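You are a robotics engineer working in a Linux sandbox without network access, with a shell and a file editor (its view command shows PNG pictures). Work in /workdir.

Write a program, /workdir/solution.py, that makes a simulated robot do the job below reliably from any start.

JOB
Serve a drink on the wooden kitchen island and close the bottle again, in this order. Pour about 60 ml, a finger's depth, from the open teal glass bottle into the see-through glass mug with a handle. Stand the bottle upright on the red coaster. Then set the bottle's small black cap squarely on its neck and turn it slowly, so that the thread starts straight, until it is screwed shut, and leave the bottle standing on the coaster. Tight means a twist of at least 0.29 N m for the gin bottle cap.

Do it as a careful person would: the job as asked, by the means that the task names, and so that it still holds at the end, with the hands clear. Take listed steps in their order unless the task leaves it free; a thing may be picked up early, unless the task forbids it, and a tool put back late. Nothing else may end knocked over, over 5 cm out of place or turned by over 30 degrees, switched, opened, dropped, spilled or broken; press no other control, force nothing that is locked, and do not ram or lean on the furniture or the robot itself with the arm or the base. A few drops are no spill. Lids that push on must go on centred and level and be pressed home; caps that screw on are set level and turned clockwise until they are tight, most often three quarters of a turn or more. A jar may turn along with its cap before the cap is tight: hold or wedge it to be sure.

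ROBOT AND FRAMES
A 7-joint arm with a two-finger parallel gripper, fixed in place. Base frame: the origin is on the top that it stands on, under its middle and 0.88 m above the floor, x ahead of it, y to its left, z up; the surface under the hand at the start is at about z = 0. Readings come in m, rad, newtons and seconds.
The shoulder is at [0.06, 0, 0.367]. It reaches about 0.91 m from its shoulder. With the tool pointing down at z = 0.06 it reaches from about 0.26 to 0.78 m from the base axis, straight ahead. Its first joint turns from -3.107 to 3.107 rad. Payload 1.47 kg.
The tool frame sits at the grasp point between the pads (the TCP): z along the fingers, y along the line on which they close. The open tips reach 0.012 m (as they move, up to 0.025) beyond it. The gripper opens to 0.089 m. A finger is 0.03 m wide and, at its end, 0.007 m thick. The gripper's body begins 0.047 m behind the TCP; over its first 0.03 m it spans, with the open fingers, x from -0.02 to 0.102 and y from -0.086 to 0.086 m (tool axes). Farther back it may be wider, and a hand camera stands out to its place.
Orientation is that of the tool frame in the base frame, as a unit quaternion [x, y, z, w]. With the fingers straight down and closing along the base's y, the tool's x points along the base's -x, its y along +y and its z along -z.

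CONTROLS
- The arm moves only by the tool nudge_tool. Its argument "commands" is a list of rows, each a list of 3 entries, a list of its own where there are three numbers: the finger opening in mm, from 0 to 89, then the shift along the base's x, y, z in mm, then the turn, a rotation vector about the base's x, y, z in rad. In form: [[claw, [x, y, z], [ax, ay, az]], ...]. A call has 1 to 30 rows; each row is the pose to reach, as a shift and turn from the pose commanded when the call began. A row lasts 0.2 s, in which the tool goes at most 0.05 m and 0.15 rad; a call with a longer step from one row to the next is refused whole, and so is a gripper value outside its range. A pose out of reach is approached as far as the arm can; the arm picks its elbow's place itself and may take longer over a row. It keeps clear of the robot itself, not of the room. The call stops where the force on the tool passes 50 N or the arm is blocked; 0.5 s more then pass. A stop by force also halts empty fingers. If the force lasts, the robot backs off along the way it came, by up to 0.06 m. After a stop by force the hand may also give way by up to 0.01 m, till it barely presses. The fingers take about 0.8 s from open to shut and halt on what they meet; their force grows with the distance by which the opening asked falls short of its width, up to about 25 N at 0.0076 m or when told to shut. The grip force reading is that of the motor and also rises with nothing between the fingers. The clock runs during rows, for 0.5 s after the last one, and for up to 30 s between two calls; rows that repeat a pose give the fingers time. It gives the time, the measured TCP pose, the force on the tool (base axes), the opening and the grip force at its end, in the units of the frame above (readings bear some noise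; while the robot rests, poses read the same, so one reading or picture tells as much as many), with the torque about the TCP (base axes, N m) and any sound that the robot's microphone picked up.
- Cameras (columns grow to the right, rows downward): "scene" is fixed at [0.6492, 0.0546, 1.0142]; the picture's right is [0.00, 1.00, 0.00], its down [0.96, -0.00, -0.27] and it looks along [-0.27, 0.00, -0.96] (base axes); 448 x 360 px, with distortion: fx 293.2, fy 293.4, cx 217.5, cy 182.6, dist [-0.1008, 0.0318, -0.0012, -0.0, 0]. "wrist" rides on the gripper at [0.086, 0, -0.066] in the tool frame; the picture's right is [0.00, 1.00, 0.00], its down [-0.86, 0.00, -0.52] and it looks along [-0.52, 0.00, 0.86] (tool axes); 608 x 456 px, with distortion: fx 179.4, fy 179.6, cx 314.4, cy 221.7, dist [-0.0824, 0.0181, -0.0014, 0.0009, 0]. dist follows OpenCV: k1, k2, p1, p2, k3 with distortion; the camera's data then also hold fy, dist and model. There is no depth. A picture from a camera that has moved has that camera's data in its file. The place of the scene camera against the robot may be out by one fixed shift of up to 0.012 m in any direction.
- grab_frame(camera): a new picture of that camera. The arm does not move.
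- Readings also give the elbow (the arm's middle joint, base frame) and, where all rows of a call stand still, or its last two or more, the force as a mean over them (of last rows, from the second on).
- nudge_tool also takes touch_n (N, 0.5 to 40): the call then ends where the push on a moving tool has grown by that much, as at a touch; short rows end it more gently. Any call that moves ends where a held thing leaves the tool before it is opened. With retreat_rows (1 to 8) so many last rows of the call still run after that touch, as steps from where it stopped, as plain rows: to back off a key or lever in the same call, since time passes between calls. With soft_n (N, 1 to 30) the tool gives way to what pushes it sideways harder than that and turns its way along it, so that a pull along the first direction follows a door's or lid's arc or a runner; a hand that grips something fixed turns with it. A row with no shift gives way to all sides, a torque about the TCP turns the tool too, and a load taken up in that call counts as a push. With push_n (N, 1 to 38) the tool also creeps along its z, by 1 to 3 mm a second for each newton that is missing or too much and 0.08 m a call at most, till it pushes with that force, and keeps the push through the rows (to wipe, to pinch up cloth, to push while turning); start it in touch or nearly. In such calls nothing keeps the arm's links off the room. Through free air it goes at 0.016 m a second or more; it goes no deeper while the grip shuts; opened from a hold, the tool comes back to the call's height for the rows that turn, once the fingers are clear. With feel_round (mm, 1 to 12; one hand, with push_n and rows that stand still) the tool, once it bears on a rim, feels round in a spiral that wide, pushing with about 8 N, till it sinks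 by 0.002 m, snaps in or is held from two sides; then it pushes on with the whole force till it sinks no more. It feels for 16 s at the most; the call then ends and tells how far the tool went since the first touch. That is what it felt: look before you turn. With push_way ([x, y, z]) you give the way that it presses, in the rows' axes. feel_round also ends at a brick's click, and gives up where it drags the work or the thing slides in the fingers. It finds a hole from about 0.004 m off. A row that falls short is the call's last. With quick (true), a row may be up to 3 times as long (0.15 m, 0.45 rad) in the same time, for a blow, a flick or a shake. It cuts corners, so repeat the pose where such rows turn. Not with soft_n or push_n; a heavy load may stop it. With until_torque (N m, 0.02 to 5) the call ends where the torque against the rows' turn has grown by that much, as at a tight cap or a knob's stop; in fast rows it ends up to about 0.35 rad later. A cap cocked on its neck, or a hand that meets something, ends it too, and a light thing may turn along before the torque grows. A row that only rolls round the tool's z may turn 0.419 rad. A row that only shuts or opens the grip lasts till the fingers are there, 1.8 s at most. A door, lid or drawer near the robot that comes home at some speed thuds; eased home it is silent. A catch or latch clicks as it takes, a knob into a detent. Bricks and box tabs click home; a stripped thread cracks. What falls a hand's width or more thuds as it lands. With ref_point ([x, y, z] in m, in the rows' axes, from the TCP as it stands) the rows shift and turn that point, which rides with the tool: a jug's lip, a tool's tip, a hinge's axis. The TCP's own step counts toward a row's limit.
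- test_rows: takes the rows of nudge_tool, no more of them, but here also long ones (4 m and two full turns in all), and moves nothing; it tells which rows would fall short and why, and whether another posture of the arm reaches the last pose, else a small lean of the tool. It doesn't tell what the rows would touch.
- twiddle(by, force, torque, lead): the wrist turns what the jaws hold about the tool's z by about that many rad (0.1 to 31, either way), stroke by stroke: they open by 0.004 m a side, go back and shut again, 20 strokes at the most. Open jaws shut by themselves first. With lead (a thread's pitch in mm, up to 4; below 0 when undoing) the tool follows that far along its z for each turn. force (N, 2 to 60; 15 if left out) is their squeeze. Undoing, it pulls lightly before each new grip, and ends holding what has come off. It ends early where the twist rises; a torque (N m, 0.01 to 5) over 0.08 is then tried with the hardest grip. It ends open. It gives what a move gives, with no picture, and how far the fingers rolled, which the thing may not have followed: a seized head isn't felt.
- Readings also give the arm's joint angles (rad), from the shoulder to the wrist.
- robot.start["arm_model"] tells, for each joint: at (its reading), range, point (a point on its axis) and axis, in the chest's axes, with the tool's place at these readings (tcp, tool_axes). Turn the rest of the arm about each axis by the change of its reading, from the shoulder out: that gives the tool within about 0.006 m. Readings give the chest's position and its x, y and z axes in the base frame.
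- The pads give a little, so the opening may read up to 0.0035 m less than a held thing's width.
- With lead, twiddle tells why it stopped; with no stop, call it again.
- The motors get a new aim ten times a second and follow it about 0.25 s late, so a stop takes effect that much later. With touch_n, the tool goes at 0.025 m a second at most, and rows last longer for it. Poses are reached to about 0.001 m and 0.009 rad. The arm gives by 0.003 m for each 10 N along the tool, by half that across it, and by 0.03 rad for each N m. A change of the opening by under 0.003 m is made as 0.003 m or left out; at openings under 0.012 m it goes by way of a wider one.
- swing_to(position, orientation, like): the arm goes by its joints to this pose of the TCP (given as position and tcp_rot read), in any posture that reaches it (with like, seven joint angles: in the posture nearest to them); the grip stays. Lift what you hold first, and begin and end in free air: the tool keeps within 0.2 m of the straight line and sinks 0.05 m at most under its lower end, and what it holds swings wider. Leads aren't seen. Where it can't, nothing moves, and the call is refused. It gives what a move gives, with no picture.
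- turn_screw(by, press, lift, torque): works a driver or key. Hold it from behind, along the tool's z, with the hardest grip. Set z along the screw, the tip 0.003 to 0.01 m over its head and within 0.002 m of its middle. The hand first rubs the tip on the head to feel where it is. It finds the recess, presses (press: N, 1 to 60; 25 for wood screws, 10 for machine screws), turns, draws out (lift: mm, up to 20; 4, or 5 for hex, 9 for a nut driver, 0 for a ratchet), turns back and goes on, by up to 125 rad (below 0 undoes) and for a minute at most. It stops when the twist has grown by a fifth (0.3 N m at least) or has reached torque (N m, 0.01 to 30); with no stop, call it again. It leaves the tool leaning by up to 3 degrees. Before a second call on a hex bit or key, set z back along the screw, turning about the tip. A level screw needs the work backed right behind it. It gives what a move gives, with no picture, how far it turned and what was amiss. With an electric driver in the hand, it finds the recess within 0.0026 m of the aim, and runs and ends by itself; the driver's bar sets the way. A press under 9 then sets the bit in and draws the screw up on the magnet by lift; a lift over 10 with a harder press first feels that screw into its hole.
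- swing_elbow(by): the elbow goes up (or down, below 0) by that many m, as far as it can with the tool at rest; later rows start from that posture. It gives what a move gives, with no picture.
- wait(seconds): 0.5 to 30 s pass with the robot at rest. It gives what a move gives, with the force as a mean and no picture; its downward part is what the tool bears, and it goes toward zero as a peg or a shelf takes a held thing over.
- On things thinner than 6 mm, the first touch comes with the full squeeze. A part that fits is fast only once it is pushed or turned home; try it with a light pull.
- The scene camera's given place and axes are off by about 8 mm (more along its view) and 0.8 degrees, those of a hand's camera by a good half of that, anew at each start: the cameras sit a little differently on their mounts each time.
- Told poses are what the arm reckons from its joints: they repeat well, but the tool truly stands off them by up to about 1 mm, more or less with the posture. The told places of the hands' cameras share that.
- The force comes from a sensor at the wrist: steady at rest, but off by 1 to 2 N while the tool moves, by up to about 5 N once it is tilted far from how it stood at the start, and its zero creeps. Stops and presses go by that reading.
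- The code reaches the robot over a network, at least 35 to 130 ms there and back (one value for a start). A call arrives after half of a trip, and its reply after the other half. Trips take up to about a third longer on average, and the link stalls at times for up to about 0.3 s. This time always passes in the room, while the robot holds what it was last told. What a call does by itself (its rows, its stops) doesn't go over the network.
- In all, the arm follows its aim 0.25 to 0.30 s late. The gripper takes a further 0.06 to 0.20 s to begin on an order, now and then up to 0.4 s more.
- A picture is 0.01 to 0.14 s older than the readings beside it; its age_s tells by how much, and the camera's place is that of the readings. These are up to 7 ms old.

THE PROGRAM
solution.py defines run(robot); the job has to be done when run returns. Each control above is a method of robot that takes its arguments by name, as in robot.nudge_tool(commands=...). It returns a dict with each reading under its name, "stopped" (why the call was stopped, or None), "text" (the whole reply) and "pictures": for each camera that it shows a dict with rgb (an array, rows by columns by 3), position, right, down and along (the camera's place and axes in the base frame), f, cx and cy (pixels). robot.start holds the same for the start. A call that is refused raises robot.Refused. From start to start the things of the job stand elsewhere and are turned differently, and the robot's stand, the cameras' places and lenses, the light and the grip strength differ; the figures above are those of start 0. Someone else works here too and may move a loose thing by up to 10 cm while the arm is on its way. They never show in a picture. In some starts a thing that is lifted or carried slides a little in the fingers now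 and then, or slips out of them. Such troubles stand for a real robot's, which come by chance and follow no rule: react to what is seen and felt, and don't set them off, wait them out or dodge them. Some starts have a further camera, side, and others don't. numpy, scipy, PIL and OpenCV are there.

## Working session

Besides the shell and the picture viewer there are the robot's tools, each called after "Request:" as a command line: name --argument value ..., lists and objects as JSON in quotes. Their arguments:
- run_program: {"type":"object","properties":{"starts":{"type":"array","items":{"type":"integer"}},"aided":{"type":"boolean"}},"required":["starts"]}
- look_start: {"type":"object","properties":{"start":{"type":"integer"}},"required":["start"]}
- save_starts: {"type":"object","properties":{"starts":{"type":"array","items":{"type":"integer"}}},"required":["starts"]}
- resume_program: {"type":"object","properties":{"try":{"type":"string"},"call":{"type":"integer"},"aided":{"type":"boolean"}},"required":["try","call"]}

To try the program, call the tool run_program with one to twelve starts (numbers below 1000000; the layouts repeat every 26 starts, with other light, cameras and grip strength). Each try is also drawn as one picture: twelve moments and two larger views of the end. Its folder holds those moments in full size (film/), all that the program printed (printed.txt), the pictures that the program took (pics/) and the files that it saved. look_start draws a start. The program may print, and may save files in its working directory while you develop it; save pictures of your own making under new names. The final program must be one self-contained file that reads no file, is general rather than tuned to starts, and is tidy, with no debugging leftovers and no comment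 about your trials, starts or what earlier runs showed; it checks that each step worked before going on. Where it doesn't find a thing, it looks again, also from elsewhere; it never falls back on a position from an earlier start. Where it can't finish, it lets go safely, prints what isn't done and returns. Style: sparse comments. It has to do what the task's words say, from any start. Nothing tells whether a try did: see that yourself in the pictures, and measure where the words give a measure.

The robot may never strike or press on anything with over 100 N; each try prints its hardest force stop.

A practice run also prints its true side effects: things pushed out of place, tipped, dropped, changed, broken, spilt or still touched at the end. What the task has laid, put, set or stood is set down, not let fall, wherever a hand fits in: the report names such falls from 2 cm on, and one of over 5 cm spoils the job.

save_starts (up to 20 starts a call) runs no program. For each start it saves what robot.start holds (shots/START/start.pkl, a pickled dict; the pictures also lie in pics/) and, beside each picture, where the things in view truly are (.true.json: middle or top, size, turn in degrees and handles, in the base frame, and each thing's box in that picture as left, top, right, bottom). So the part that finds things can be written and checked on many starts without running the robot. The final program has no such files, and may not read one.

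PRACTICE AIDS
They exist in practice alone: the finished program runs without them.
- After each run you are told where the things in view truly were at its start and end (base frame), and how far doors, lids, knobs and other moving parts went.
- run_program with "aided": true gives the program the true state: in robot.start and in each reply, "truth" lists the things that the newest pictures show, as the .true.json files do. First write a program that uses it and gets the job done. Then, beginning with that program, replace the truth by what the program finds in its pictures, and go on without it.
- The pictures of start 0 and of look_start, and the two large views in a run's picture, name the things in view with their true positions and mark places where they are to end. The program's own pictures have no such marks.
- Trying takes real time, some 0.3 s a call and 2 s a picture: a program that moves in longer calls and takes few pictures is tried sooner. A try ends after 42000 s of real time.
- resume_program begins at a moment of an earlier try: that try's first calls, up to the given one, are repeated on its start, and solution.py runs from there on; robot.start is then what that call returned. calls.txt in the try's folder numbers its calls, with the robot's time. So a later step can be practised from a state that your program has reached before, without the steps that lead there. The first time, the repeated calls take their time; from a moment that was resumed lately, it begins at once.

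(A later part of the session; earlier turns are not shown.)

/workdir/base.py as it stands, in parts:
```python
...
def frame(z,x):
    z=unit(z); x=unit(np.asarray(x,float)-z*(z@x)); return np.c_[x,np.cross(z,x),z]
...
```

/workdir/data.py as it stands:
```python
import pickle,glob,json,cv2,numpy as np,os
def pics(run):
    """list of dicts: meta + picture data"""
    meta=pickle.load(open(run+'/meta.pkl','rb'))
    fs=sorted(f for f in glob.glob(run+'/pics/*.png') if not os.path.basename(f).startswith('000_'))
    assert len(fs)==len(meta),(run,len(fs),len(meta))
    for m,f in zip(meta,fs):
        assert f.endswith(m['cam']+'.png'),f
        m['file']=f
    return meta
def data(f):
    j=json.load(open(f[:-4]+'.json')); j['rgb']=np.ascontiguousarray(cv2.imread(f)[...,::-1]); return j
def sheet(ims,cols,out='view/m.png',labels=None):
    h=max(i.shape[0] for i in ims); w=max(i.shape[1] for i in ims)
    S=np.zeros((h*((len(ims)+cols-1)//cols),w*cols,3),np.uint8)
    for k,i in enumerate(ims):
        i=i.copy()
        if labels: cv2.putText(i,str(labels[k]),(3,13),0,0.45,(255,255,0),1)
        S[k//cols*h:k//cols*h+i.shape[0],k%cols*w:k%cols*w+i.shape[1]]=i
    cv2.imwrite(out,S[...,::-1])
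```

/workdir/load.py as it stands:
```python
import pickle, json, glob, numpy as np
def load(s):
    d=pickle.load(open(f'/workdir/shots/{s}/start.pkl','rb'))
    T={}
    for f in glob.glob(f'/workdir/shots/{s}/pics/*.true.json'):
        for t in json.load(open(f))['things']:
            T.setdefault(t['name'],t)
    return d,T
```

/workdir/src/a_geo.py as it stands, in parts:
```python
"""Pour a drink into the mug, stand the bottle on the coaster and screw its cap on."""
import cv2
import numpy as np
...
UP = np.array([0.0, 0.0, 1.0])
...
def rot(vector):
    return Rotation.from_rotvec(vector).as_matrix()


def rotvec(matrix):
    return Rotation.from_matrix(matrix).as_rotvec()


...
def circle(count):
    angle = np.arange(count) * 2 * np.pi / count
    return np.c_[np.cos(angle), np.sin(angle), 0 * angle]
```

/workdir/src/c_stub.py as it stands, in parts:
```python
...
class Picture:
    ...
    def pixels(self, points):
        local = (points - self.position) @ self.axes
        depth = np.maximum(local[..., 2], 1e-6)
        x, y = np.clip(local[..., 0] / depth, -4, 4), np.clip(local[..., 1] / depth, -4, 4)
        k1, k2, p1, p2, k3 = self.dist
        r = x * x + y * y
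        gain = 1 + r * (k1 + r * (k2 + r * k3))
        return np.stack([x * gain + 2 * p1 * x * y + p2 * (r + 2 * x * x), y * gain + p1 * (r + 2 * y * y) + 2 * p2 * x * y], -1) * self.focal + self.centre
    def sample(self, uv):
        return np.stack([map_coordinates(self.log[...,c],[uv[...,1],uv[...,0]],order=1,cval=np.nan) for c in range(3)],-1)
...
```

View /workdir/view/m.png

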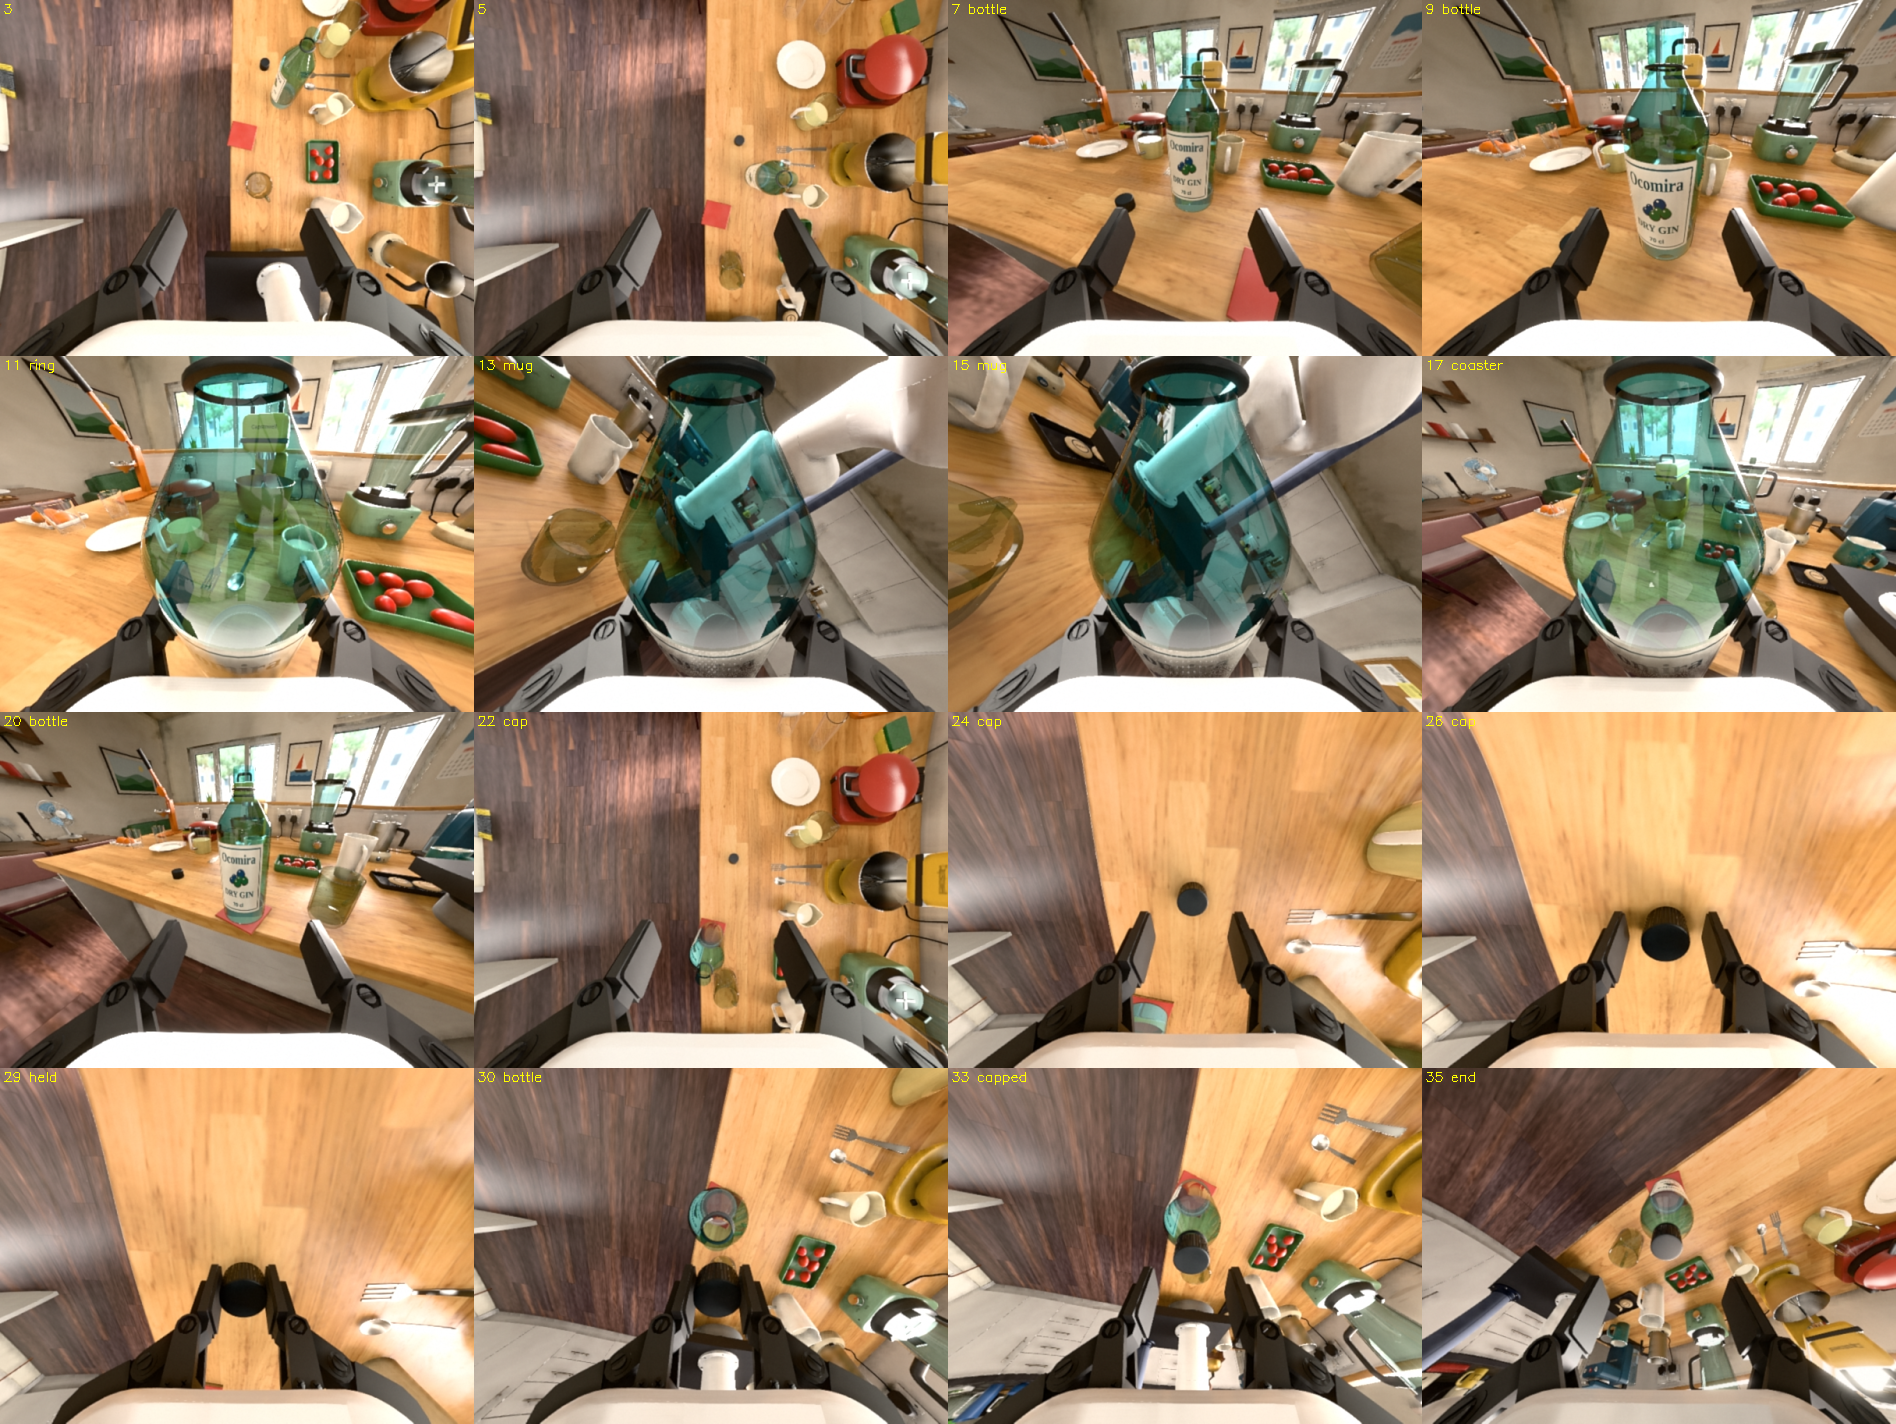

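View /workdir/view/m2.png

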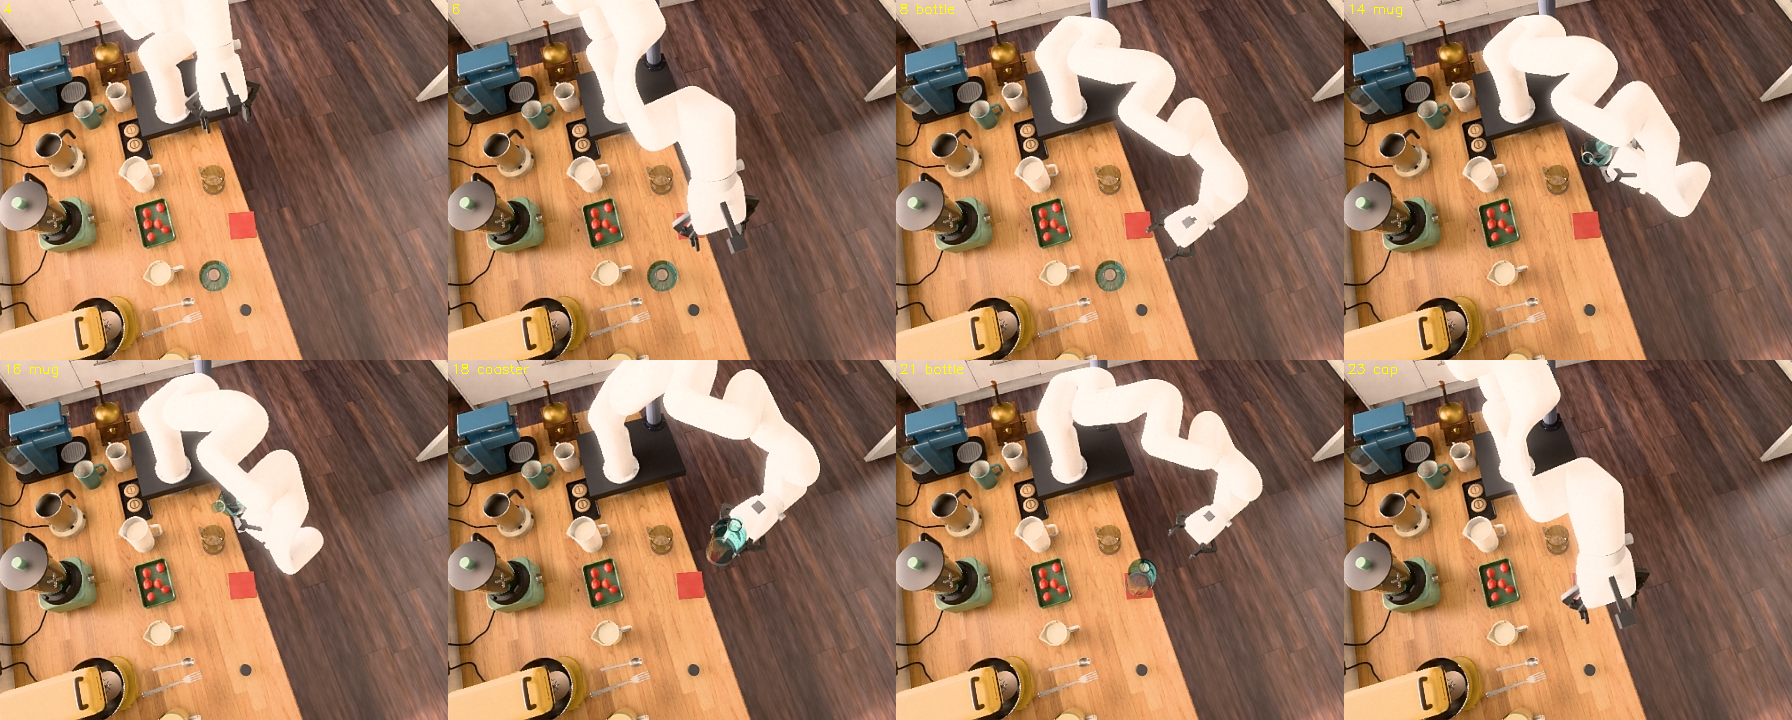

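```bash
cd /workdir && cat > t_fing.py <<'EOF'
for f in ('a_geo','b_arm','c_stub'): exec(open(f'src/{f}.py').read())
from data import *
from scipy.optimize import minimize
np.set_printoptions(precision=2,suppress=True,linewidth=200)
MOUNT=np.array([0.086,0,-0.066])
def model(hw=0.015,y0=0.0444,zt=0.012,th=0.007,th2=0.009):
    segs=[((-hw,y0,-0.014),(-hw,y0,zt-0.003),(0,-1,0),8),((-hw+0.003,y0,zt),(hw-0.004,y0,zt),(0,-1,0),8),
          ((hw,y0+0.002,zt),(hw,y0+th-0.001,zt),(0.8,0,0.6),4),((hw,y0+th,zt-0.002),(hw,y0+th,0.001),(0,1,0),5),((hw,y0+th2,-0.004),(hw,y0+th2,-0.016),(0,1,0),5)]
    P=np.vstack([np.linspace(a,b,n) for a,b,_,n in segs]); N=np.vstack([np.tile(m,(n,1)) for _,_,m,n in segs]); I=np.concatenate([[k]*s[3] for k,s in enumerate(segs)])
    return np.vstack([P,P*[1,-1,1]]),np.vstack([N,N*[1,-1,1]]),np.r_[I,I+5]
def toolpic(run):
    M=pics(run); ims=[data(m['file']) for m in M if m['cam']=='wrist' and m['stack'][1]=='survey']
    d=dict(ims[0]); m=M[0]; R=Rotation.from_quat(m['reading']['tcp_rot']).as_matrix()
    d['rgb']=np.max([i['rgb'] for i in ims],0)
    P=Picture(d); P.axes=np.array([[0,1,0],[-0.856,0,-0.517],[-0.517,0,0.856]]).T; P.position=MOUNT.copy()
    return P,d
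def score(P,shifts,pts,nrm,dl):
    q=pts-shifts[:,None]
    s=(P.sample(P.pixels(q+dl*nrm))-P.sample(P.pixels(q-dl*nrm)))[...,0]
    return np.nan_to_num(np.tanh(s))
tiles=[];lab=[];res=[]
for run in sorted(glob.glob('runs/01[78]*')):
    P,d=toolpic(run); pts,nrm,I=model()
    g=np.stack(np.meshgrid(np.arange(-.012,.0121,.0015),np.arange(-.012,.0121,.0015),np.arange(-.01,.036,.002)),-1).reshape(-1,3)@P.axes.T
    sc=score(P,g,pts,nrm,0.002).mean(1); b=g[sc.argmax()]
    for st,dl in ((0.0006,0.001),(0.0002,0.0006),(0.0001,0.0006)):
        g=b+np.stack(np.meshgrid(*[np.arange(-4,5)*st]*3),-1).reshape(-1,3); sc=score(P,g,pts,nrm,dl).mean(1); b=g[sc.argmax()]
    # residual per segment
    t=np.arange(-0.003,0.003,0.0001); prof=np.array([score(P,b[None],pts+k*nrm,nrm,0.0005)[0] for k in t])
    r=np.array([t[prof[:,I==k].mean(1).argmax()] for k in range(10)])*1000; res.append(r)
    print(run[5:],P.axes.T@b*1000,'%.2f'%sc.max(),r)
    x0,y0,W,H,Z=190,235,250,125,2.4
    im=cv2.resize(d['rgb'][y0:y0+H,x0:x0+W],None,fx=Z,fy=Z,interpolation=cv2.INTER_CUBIC)
    for uv in (P.pixels(pts-b)-[x0,y0]+0.5)*Z: cv2.circle(im,tuple(int(v) for v in uv),1,(0,255,0),-1)
    tiles.append(im); lab.append(run[5:])
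print(np.median(res,0))
sheet(tiles[:12],3,labels=lab)
EOF
python3 t_fing.py
```

```text
017_start1 [ 2.5  3.8 20.6] 0.53 [-0.  -0.1 -0.6 -0.1 -2.1 -0.4  0.6  0.2  0.3 -1.7]
017_start14 [3.5  0.31 2.9 ] 0.38 [ 0.1  0.1 -0.   0.5 -0.4 -0.4  0.1 -0.1  0.6 -0.8]
018_start11 [ 1.9  -1.33  5.52] 0.29 [ 0.1 -0.1 -0.2  0.6 -0.5 -0.7  0.3  0.7  1.8 -0.1]
018_start12 [ 0.9  -2.12 -5.56] 0.32 [ 2.9 -0.1 -0.5  0.4 -0.4  0.4  1.3  0.6  0.3 -0.2]
018_start15 [-2.1  -3.51 -3.48] 0.32 [-0.3 -0.2 -0.1  0.3 -0.6 -0.2  1.   0.5  0.4  0.2]
018_start19 [ 3.8  -1.76 11.85] 0.47 [-0.2 -0.  -0.4  0.2 -0.6 -0.9  0.1  0.5  1.7 -0.3]
018_start2 [ 1.4  -2.56  0.62] 0.48 [-0.8  0.2  0.1  0.1 -0.5 -0.6  0.1 -0.2  0.1 -0.8]
018_start20 [-1.2   0.35  0.32] 0.20 [-0.3  0.2 -0.   1.1 -0.2 -1.5  2.9 -0.2 -0.4 -0.6]
018_start23 [-0.2   1.82 11.6 ] 0.46 [-0.4  0.1 -0.  -0.1 -1.7 -0.2  0.1 -0.5  0.1 -1.6]
018_start4 [ 5.   -4.52  9.64] 0.37 [-0.2  0.1 -0.3  0.2 -0.3 -0.5  2.1  1.1  1.8 -0.3]
018_start5 [-1.9   1.91 -4.1 ] 0.52 [-0.6 -0.1 -0.1  0.1 -1.1 -0.6  0.2  0.2  0.1 -0.5]
018_start7 [-2.6  -3.26  1.01] 0.61 [-0.3 -0.1 -0.4  0.3 -1.2 -0.5  0.2  0.2  0.2 -0.3]
018_start8 [-2.4   1.71 16.24] 0.57 [-0.1  0.2 -0.  -0.  -1.9 -0.3  0.2 -0.4  0.2 -1.4]
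018_start9 [ 1.8  -3.36 10.02] 0.28 [ 2.4  0.2 -0.4  0.7 -0.4 -0.3  0.4  0.1  0.8 -0.4]
[-0.2   0.05 -0.15  0.25 -0.55 -0.45  0.25  0.2   0.3  -0.45]
```

View /workdir/view/m.png

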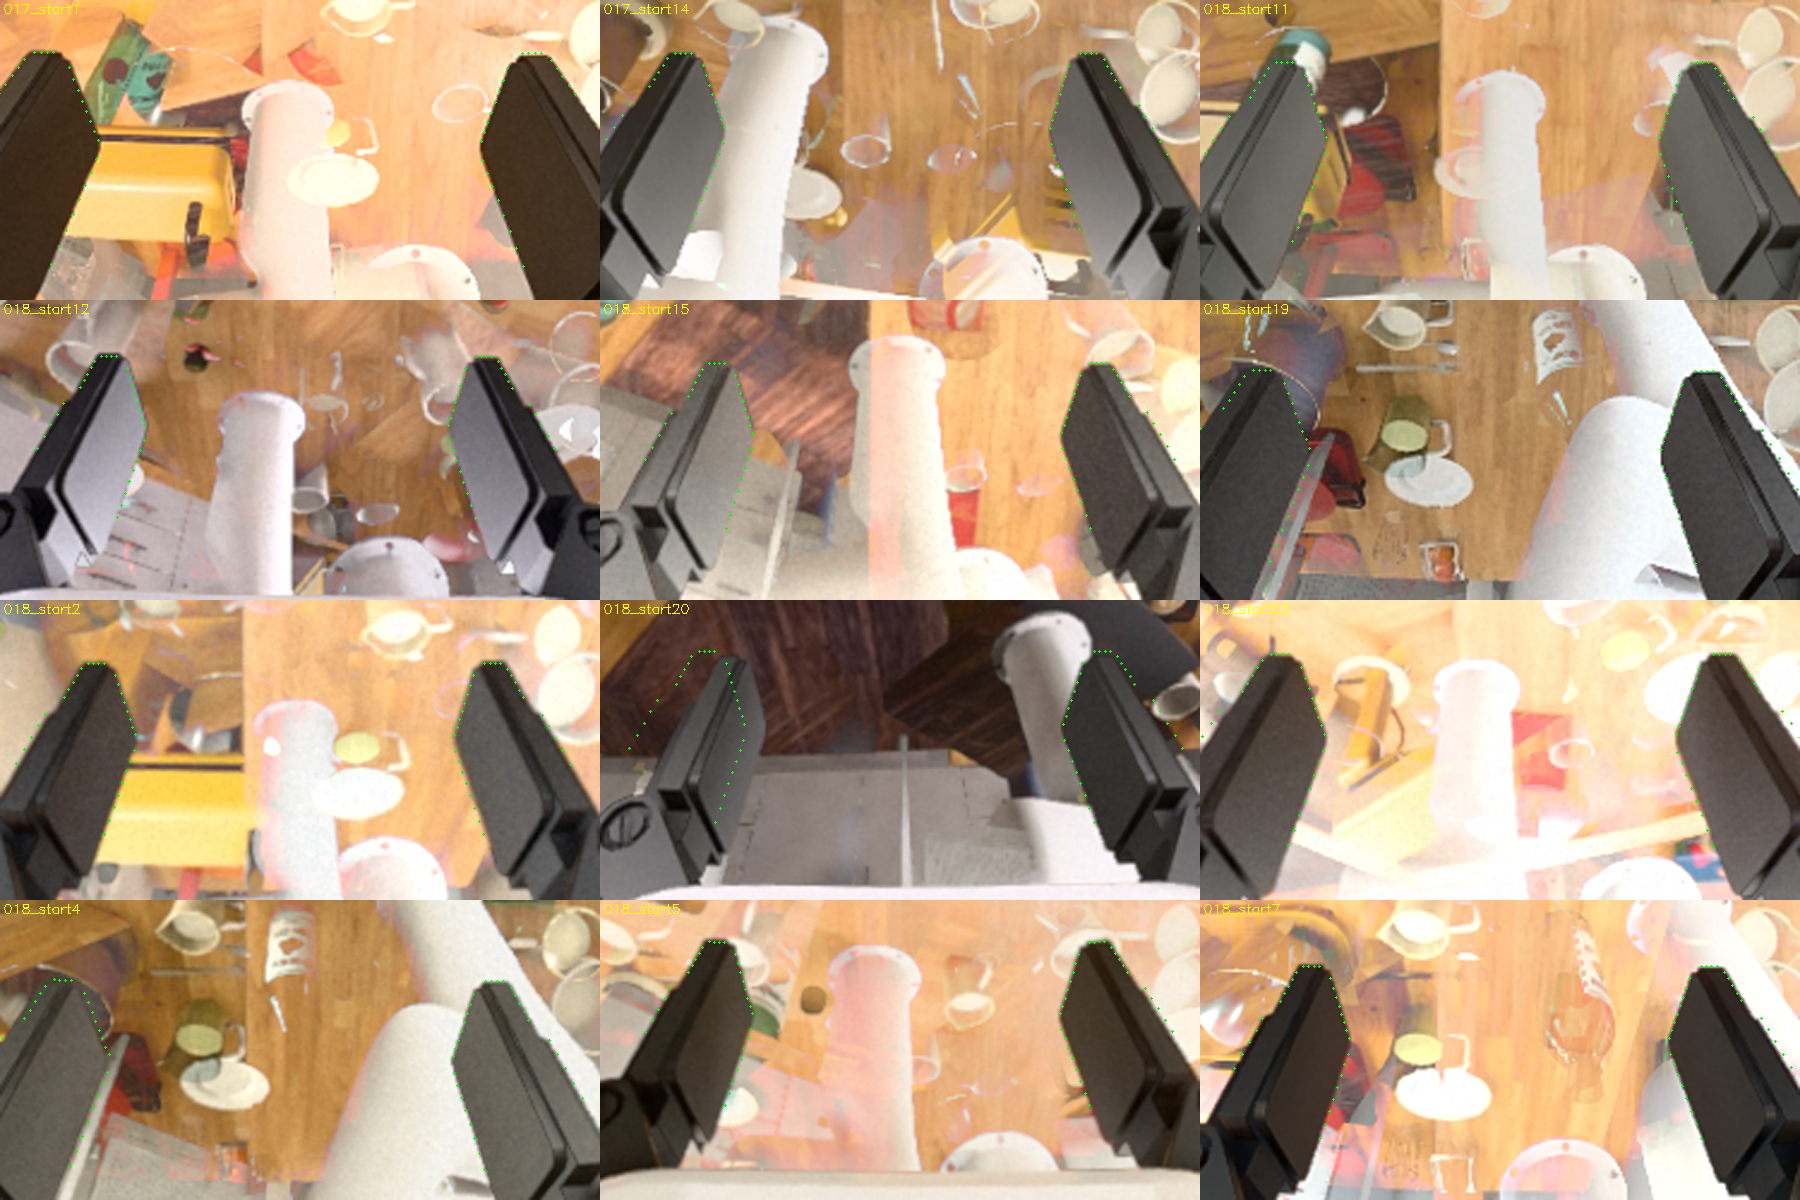

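```bash
cd /workdir && cat > src/c_view.py <<'EOF'


class View:
    """A picture, as the logarithm of its colours, with its camera."""

    def __init__(self, data, shift=(0, 0, 0)):
        self.log = np.log(cv2.GaussianBlur(data["rgb"].astype(np.float32), (0, 0), 0.6) + 12)
        self.axes = np.array([data["right"], data["down"], data["along"]], float).T
        self.position = data["position"] + self.axes @ shift
        self.focal = np.array([data["f"], data.get("fy", data["f"])])
        self.centre = np.array([data["cx"], data["cy"]])
        self.dist = data.get("dist", np.zeros(5))

    def within(self, origin, axes):
        """The same view, with the camera given in another frame."""
        view = copy.copy(self)
        view.position, view.axes = axes.T @ (self.position - origin), axes.T @ self.axes
        return view

    def pixels(self, points):
        local = (points - self.position) @ self.axes
        x, y = np.moveaxis(np.clip(local[..., :2] / np.maximum(local[..., 2:], 1e-6), -4, 4), -1, 0)
        k1, k2, p1, p2, k3 = self.dist
        r = x * x + y * y
        gain = 1 + r * (k1 + r * (k2 + r * k3))
        bent = [x * gain + 2 * p1 * x * y + p2 * (r + 2 * x * x), y * gain + 2 * p2 * x * y + p1 * (r + 2 * y * y)]
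        return np.stack(bent, -1) * self.focal + self.centre

    def colours(self, points):
        u, v = np.moveaxis(self.pixels(points).astype(np.float32), -1, 0)
        return cv2.remap(self.log, u, v, cv2.INTER_LINEAR, borderValue=(np.nan,) * 3)

    def sides(self, points, normals, gap):
        """The colours just inside and just outside an outline."""
        pixel = np.linalg.norm(points - self.position, axis=-1, keepdims=True) / self.focal[0]
        offset = np.maximum(gap, 1.2 * pixel) * normals / np.linalg.norm(normals, axis=-1, keepdims=True)
        return self.colours(points - offset), self.colours(points + offset)

    def rim(self, feet, radius, height, angles):
        """Points of level circles, and their outward normals across the line of sight."""
        radial = np.stack([np.cos(angles), np.sin(angles), 0 * angles], -1)
        points = feet[:, None] + radius * radial + height * UP
        sight = points - self.position
        lift = -np.sign(sight[..., 2:]) * np.sum(radial * sight, -1, keepdims=True)
        return points, radial * np.abs(sight[..., 2:]) + lift * UP

    def outline(self, feet, profile):
        """The silhouette of a round thing, given as (radius, height) from its foot upwards."""
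        towards = self.position - feet
        facing = np.arctan2(towards[:, 1:2], towards[:, :1])
        distance = np.hypot(towards[:, 1:2], towards[:, :1])
        parts, before = [], 0 * facing
        for (r0, z0), (r1, z1) in zip(profile, profile[1:]):
            slope = (r1 - r0) / (z1 - z0)
            grazing = np.arccos(np.clip((r0 + slope * (towards[:, 2:] - z0)) / distance, -1, 1))
            for side in (-1, 1):
                radial = np.concatenate([np.cos(facing + side * grazing), np.sin(facing + side * grazing), 0 * facing], -1)
                share = np.linspace(0.06, 0.94, 8)[:, None]
                points = feet[:, None] + (r0 + (r1 - r0) * share) * radial[:, None] + (z0 + (z1 - z0) * share) * UP
                parts.append((points, np.broadcast_to(radial[:, None] - slope * UP, points.shape)))
                parts.append(self.rim(feet, r0, z0, facing + side * (before + (grazing - before) * share.T)))
            before = grazing
        parts.append(self.rim(feet, *profile[-1], facing + np.pi + (np.pi - before) * np.linspace(-0.95, 0.95, 16)))
        return [np.concatenate(part, 1) for part in zip(*parts)]


def search(score, centre, half, step, finest):
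    """The parameters near centre at which score(candidates, step) is highest, from coarse to fine."""
    centre, half = np.array(centre, float), np.array(half, float) * np.ones(len(centre))
    while True:
        spans = [step * np.arange(-count, count + 1) for count in np.round(half / step)]
        candidates = centre + np.stack(np.meshgrid(*spans), -1).reshape(-1, len(centre))
        values = np.concatenate([score(candidates[k:k + 4000], step) for k in range(0, len(candidates), 4000)])
        centre = candidates[values.argmax()]
        if step <= finest:
            return centre, values.max()
        half, step = np.minimum(half, 2 * step), step / 2.5


def finger_edges():
    """Points on the outline of the open fingers and their outward normals, in the tool frame."""
    edges = [((-0.015, 0.0444, -0.014), (-0.015, 0.0444, 0.009), (0, -1, 0), 8),
             ((-0.012, 0.0444, 0.012), (0.011, 0.0444, 0.012), (0, -1, 0), 8),
             ((0.015, 0.0464, 0.012), (0.015, 0.0504, 0.012), (0.8, 0, 0.6), 5),
             ((0.015, 0.0516, 0.010), (0.015, 0.0516, 0.001), (0, 1, 0), 6)]
    points = np.vstack([np.linspace(start, end, count) for start, end, _, count in edges])
    normals = np.vstack([[normal] * count for _, _, normal, count in edges])
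    return np.vstack([points, points * [1, -1, 1]]), np.vstack([normals, normals * [1, -1, 1]])
EOF
sed -i 's/^import cv2$/import copy\n\nimport cv2/' src/a_geo.py
cat > t_cal.py <<'EOF'
for f in ('a_geo','b_arm','c_view'): exec(open(f'src/{f}.py').read())
from data import *
import time
np.set_printoptions(precision=2,suppress=True,linewidth=200)
def pose(m): return np.array(m['reading']['position']),Rotation.from_quat(m['reading']['tcp_rot']).as_matrix()
def cal(d,p,R):
    v=View(d).within(p,R); P,N=finger_edges()
    def sc(sh,gap):
        i,o=v.sides(P-(sh@v.axes.T)[:,None],N,gap)
        return np.nan_to_num(np.tanh(1.5*(o-i)@[1,0,-0.5])).mean(1)
    return search(sc,[0,0,0.012],[0.014,0.014,0.024],0.002,0.0002)
if __name__=='__main__':
  C={}
  for run in sorted(glob.glob('runs/01[78]*')):
    out=[]; t=time.time()
    for i,m in enumerate(pics(run)):
        if m['cam']=='wrist' and m['reading']['gripper_width']>0.088:
            s,q=cal(data(m['file']),*pose(m)); out.append((q,i,s))
    out.sort(key=lambda a:-a[0]); C[run]=out[0][2]
    print(run[5:],' '.join('%d:%.2f%s'%(i,q,s*1000) for q,i,s in out[:6]),'%.1f'%(time.time()-t))
  pickle.dump(C,open('cal.pkl','wb'))
EOF
python3 t_cal.py
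```

```text
017_start1 9:0.40[ 2.13  4.88 20.13] 0:0.34[ 2.32  4.19 20.94] 35:0.34[ 3.33  3.39 21.36] 7:0.31[ 2.48  3.68 21.2 ] 20:0.30[ 2.19  3.68 21.2 ] 2:0.28[ 2.48  3.15 22.  ] 0.8
017_start14 9:0.48[4.  1.2 4. ] 1:0.46[ 3.01 -0.13  3.71] 20:0.45[4.19 0.67 5.68] 7:0.41[3.52 0.61 3.55] 0:0.40[3.39 0.32 3.81] 5:0.31[4.   1.2  5.41] 0.8
018_start11 20:0.47[ 1.52 -0.45  6.67] 9:0.38[ 0.8  -0.13  6.93] 35:0.36[ 1.33 -1.81  6.54] 7:0.33[ 1.07 -0.88  6.75] 0:0.33[ 3.01 -1.07  7.81] 5:0.31[ 1.2  -1.68  7.2 ] 0.8
018_start12 0:0.50[ 0.67 -2.32 -5.15] 1:0.48[ 0.8  -2.   -5.68] 9:0.42[ 1.84 -1.49 -4.61] 7:0.40[ 0.8  -1.52 -5.12] 5:0.38[ 0.72 -2.19 -3.89] 3:0.36[ 1.07 -1.41 -3.6 ] 0.5
018_start15 9:0.48[-2.67 -2.61 -2.93] 20:0.47[-2.61 -2.8  -2.8 ] 7:0.46[-3.2  -3.65 -2.91] 2:0.33[-1.81 -4.48 -2.  ] 3:0.32[-3.41 -4.61 -4.21] 0:0.31[-2.13 -2.19 -2.19] 0.8
018_start19 20:0.56[ 3.52 -0.48 13.52] 7:0.53[ 3.52 -1.65 13.68] 9:0.52[ 3.87 -1.2  13.81] 2:0.48[ 4.   -1.52 12.99] 5:0.42[ 4.67 -1.52 13.52] 3:0.36[ 4.67 -1.81 13.26] 0.8
018_start2 0:0.49[ 1.68 -1.33  2.19] 20:0.47[ 0.61 -2.61  1.58] 35:0.46[ 1.81 -2.67  1.87] 9:0.46[-0.32 -1.87  0.67] 7:0.43[-0.48 -3.2   1.33] 3:0.38[ 0.8  -3.07  1.52] 0.8
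018_start20 2:0.32[-4.   -2.19 -7.39] 1:0.24[-4.19 -1.52 -7.07] 0:0.21[-4.32 -1.81 -6.88] 0.2
018_start23 20:0.46[-0.19  1.07 12.8 ] 9:0.45[-1.33  2.   11.87] 1:0.43[-0.13  2.35 12.45] 0:0.42[-0.93  2.45 12.13] 7:0.42[-0.61  0.93 11.68] 3:0.35[ 0.13  2.   11.94] 0.8
018_start4 9:0.43[ 4.67 -3.65 11.81] 20:0.36[ 4.61 -4.99 12.61] 2:0.34[ 5.33 -4.88 10.98] 7:0.34[ 5.07 -4.4  12.67] 5:0.32[ 5.07 -5.06 10.62] 3:0.30[ 5.52 -4.8  11.2 ] 0.7
018_start5 9:0.42[-1.52  2.35 -3.84] 35:0.39[-2.13  2.48 -3.79] 1:0.38[-2.93  2.88 -3.58] 20:0.37[-0.93  1.87 -3.2 ] 7:0.36[-0.93  2.13 -3.52] 0:0.34[-2.61  2.13 -4.26] 0.8
018_start7 9:0.61[-1.87 -2.67  1.81] 7:0.55[-1.81 -3.12  2.13] 20:0.53[-2.   -3.33  2.48] 0:0.51[-2.32 -3.47  1.68] 1:0.50[-2.   -3.07  1.87] 2:0.49[-2.13 -2.48  1.92] 0.8
018_start8 35:0.42[-2.67  1.87 16.32] 9:0.41[-2.    1.33 16.13] 7:0.37[-2.67  1.2  16.67] 20:0.37[-2.13  1.33 17.14] 0:0.32[-3.25  2.   16.16] 22:0.29[-2.32  2.19 16.85] 0.8
018_start9 9:0.45[ 1.81 -2.93 12.  ] 1:0.42[ 1.52 -2.67 11.36] 0:0.41[ 1.68 -2.99 10.91] 7:0.38[ 1.68 -3.87 11.65] 35:0.37[ 1.55 -2.8  11.01] 20:0.35[ 1.68 -3.2  11.52] 0.8
```

```bash
cd /workdir && cat > t_noise.py <<'EOF'
from t_cal import *
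from load import load
O=[]
for s in range(40):
    d,T=load(s); p=d['pictures']['wrist']; R=Rotation.from_quat(d['tcp_rot']).as_matrix(); A=np.array([p['right'],p['down'],p['along']]).T
    O.append(np.r_[R.T@(np.array(p['position'])-d['position'])*1000,rotvec(R.T@A)*1000])
O=np.array(O); print(O.mean(0),O.std(0)); print(rot(O.mean(0)[3:]/1000).round(4).tolist())
for run in ('runs/018_start9','runs/018_start7'):
  for m in pics(run):
    if m['cam']=='wrist':
        p=data(m['file']); t,R=pose(m); A=np.array([p['right'],p['down'],p['along']]).T
        print(m['n'],R.T@(np.array(p['position'])-t)*1000,rotvec(R.T@A)*1000-O.mean(0)[3:],p['position'])
EOF
python3 t_noise.py; head -c 1500 runs/018_start9/calls.txt
```

```text
[  86.52    0.05  -66.12 -425.93 -425.89 1528.16] [0.5  0.45 0.17 1.36 1.03 0.78]
[[0.0003, -0.8559, -0.5172], [1.0, 0.0003, 0.0001], [0.0001, -0.5172, 0.8559]]
1 [ 86.2   0.3 -66.1] [ 0.54  1.56 -0.34] [0.2868, -0.0258, 0.4463]
4 [ 87.31   0.35 -66.05] [-0.06  0.14 -0.35] [0.3473, 0.0568, 0.5065]
6 [ 86.91  -0.75 -66.  ] [-1.58 -1.1  -1.39] [0.4534, 0.007, 0.5061]
8 [ 86.79  -0.59 -65.83] [ 0.26 -1.44  1.57] [0.3802, 0.1004, 0.501]
11 [ 86.81  -0.49 -66.35] [ 0.77 -2.2   1.29] [0.6611, 0.1007, 0.5014]
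15 [ 86.03   0.08 -66.64] [-0.28  0.22 -1.03] [0.5873, 0.1966, 0.204]
18 [ 86.4   -0.38 -66.42] [-1.    2.32 -1.4 ] [0.6109, 0.1104, 0.2045]
27 [ 86.06  -0.2  -66.73] [ 0.79 -0.29 -0.18] [0.6327, 0.0334, 0.2237]
30 [ 85.99   0.03 -66.66] [-1.09  1.61 -0.15] [0.4497, 0.1775, 0.2942]
31 [ 86.05   0.11 -66.66] [-1.24  1.15 -0.04] [0.4497, 0.1775, 0.2943]
35 [ 86.25   0.09 -66.44] [-0.76  2.12 -0.88] [0.3703, 0.1306, 0.2182]
39 [ 86.47  -0.31 -66.54] [-0.31 -1.23 -0.53] [0.453, 0.2634, 0.3567]
41 [ 86.47  -0.35 -66.63] [-0.58 -0.93 -0.57] [0.453, 0.2635, 0.3567]
48 [ 86.3    0.11 -66.82] [ 1.9  -1.29  0.28] [0.4273, 0.3285, 0.2112]
52 [ 86.57  -0.44 -65.96] [-0.26 -0.66  0.2 ] [0.6803, 0.0799, 0.5013]
55 [ 86.5   -0.7  -65.35] [-0.6  -2.69  0.09] [0.8419, 0.0339, 0.1721]
61 [ 86.59  -0.4  -66.19] [ 0.92 -1.2   0.3 ] [0.8418, 0.0337, 0.1097]
64 [ 86.6   -0.42 -66.29] [ 0.37 -1.01  0.33] [0.8417, 0.0334, 0.1097]
66 [ 86.78  -0.51 -66.15] [-0.15 -1.18  0.13] [0.8414, 0.0333, 0.1296]
70 [ 86.96  -0.82 -66.2 ] [-0.38 -0.71 -1.63] [0.5485, 0.1159, 0.3731]
72 [ 86.91  -0.85 -66.42] [-0.53 -0.15 -1.46] [0.5484, 0.1159, 0.3733]
80 [ 86.96  -0.49 -66.07] [-0.66 -1.29 -0.13] [0.597, 0.1279, 0.3671]
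83 [ 86.13   0.52 -65.97] [1.69 1.62 1.68] [0.427, 0.1262, 0.3514]
107 [ 86.84  -0.21 -66.67] [ 1.54  0.21 -0.26] [0.5597, 0.1795, 0.3861]
1 [ 86.17  -0.54 -66.17] [-2.99  0.55 -0.4 ] [0.2669, -0.0893, 0.4713]
4 [ 86.29  -0.35 -66.45] [ 0.48 -2.59  0.35] [0.304, -0.16, 0.5063]
6 [ 86.91  -0.39 -66.06] [ 1.06 -1.92 -0.02] [0.3971, -0.1645, 0.5058]
8 [ 86.8    0.31 -66.52] [ 3.38 -0.24  1.7 ] [0.3784, 0.0695, 0.5009]
11 [ 87.22   0.19 -66.25] [3.64 2.02 0.42] [0.6593, 0.0757, 0.5019]
15 [ 86.5   -0.63 -66.14] [-0.66 -1.99  3.86] [0.5688, 0.2125, 0.2045]
18 [ 86.6   -0.5  -65.33] [-1.8  -2.86  3.5 ] [0.6029, 0.1299, 0.2052]
26 [ 86.63  -0.29 -65.98] [ 0.16 -1.12  2.42] [0.634, 0.0562, 0.2235]
29 [ 86.68  -0.13 -66.55] [ 1.95 -1.67 -2.12] [0.4209, 0.1636, 0.2946]
30 [ 86.69  -0.27 -66.5 ] [ 1.71 -1.71 -2.07] [0.4209, 0.1635, 0.2945]
34 [ 86.8   -0.13 -66.62] [-0.18 -0.34 -0.71] [0.3476, 0.1182, 0.2194]
38 [ 86.77  -0.68 -65.87] [-1.82 -3.34 -0.85] [0.4871, 0.1304, 0.3571]
40 [ 86.67  -0.78 -66.37] [-2.64 -2.68 -1.33] [0.4872, 0.1309, 0.357]
47 [ 86.4  -0.6 -66.6] [-1.36 -1.4   2.62] [0.4871, 0.2014, 0.2106]
51 [ 86.83  -0.21 -65.69] [ 2.41 -0.92  0.  ] [0.6797, 0.0567, 0.5017]
54 [ 86.96   0.21 -66.15] [4.44 0.92 0.56] [0.8414, 0.033, 0.1705]
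58 [ 87.21   0.41 -65.96] [ 2.4  -1.    0.31] [0.8424, 0.0325, 0.1096]
61 [ 87.21   0.41 -65.96] [ 2.78 -0.87  0.33] [0.8419, 0.0324, 0.1098]
63 [ 86.84   0.39 -66.14] [ 2.77 -0.91  0.58] [0.8415, 0.0323, 0.1297]
67 [ 86.9    0.18 -66.2 ] [ 4.66 -0.95 -0.83] [0.525, -0.0388, 0.3743]
69 [ 87.03   0.18 -66.38] [ 5.4  -0.66 -0.65] [0.5251, -0.0388, 0.3745]
77 [ 87.18   0.03 -66.11] [ 0.82 -1.24 -0.91] [0.5739, -0.0444, 0.3662]
80 [ 85.73  -0.03 -66.02] [-2.34  3.24  2.02] [0.4128, 0.0065, 0.3507]
101 [ 86.82   1.   -66.14] [0.71 1.77 0.82] [0.5371, 0.0349, 0.3863]
1 0.1 s grab_frame
2 1.2 s nudge_tool
3 2.6 s nudge_tool
4 2.6 s grab_frame
5 4.2 s nudge_tool
6 4.3 s grab_frame
7 6.0 s swing_to
8 6.0 s grab_frame
9 6.1 s grab_frame
10 8.5 s nudge_tool
11 8.5 s grab_frame
12 8.6 s grab_frame
13 11.6 s swing_to
14 13.6 s nudge_tool
15 13.6 s grab_frame
16 13.7 s grab_frame
17 14.9 s nudge_tool
18 14.9 s grab_frame
19 15.0 s grab_frame
20 15.8 s nudge_tool
21 16.6 s nudge_tool
22 17.5 s nudge_tool
23 18.3 s nudge_tool
24 21.1 s nudge_tool
25 23.1 s nudge_tool
26 24.5 s nudge_tool
27 24.6 s grab_frame
28 26.6 s nudge_tool
29 30.8 s nudge_tool
30 30.9 s grab_frame
31 30.9 s grab_frame
32 31.0 s grab_frame
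33 32.8 s nudge_tool
34 34.2 s nudge_tool
35 34.4 s grab_frame
36 34.4 s grab_frame
37 36.4 s nudge_tool
38 40.7 s nudge_tool
39 40.7 s grab_frame
40 40.8 s grab_frame
41 40.8 s grab_frame
42 44.1 s nudge_tool
43 44.9 s nudge_tool
44 46.6 s nudge_tool
45 47.8 s nudge_tool
46 49.6 s nudge_tool
47 50.8 s nudge_tool
48 50.9 s grab_frame
49 50.9 s grab_frame
50 52.8 s nudge_tool
51 56.1 s swing_to
52 56.2 s grab_frame
53 56.2 s grab_frame
54 59.1 s nudge_tool
55 59.1 s grab_frame
56 59.2 s grab_frame
57 60.9 s nudge_tool
58 62.5 s nudge_tool
59 63.3 s nudge_tool
60 65.5 s nudge_tool
61 65.6 s grab_frame
62 65.7 s grab_frame
63 67.3 s nudge_tool
64 67.3 s grab_frame
65 69.0 s nudge_tool
66 69.0 s grab_frame
67 71.4 s nudge_tool
68 74.2 s nudge_tool
69 75.1 s nudge_tool
70 75.1 s grab_frame
71 75.2 s grab_frame
72 75.2 s grab_frame
73 76.5 s nudge
```

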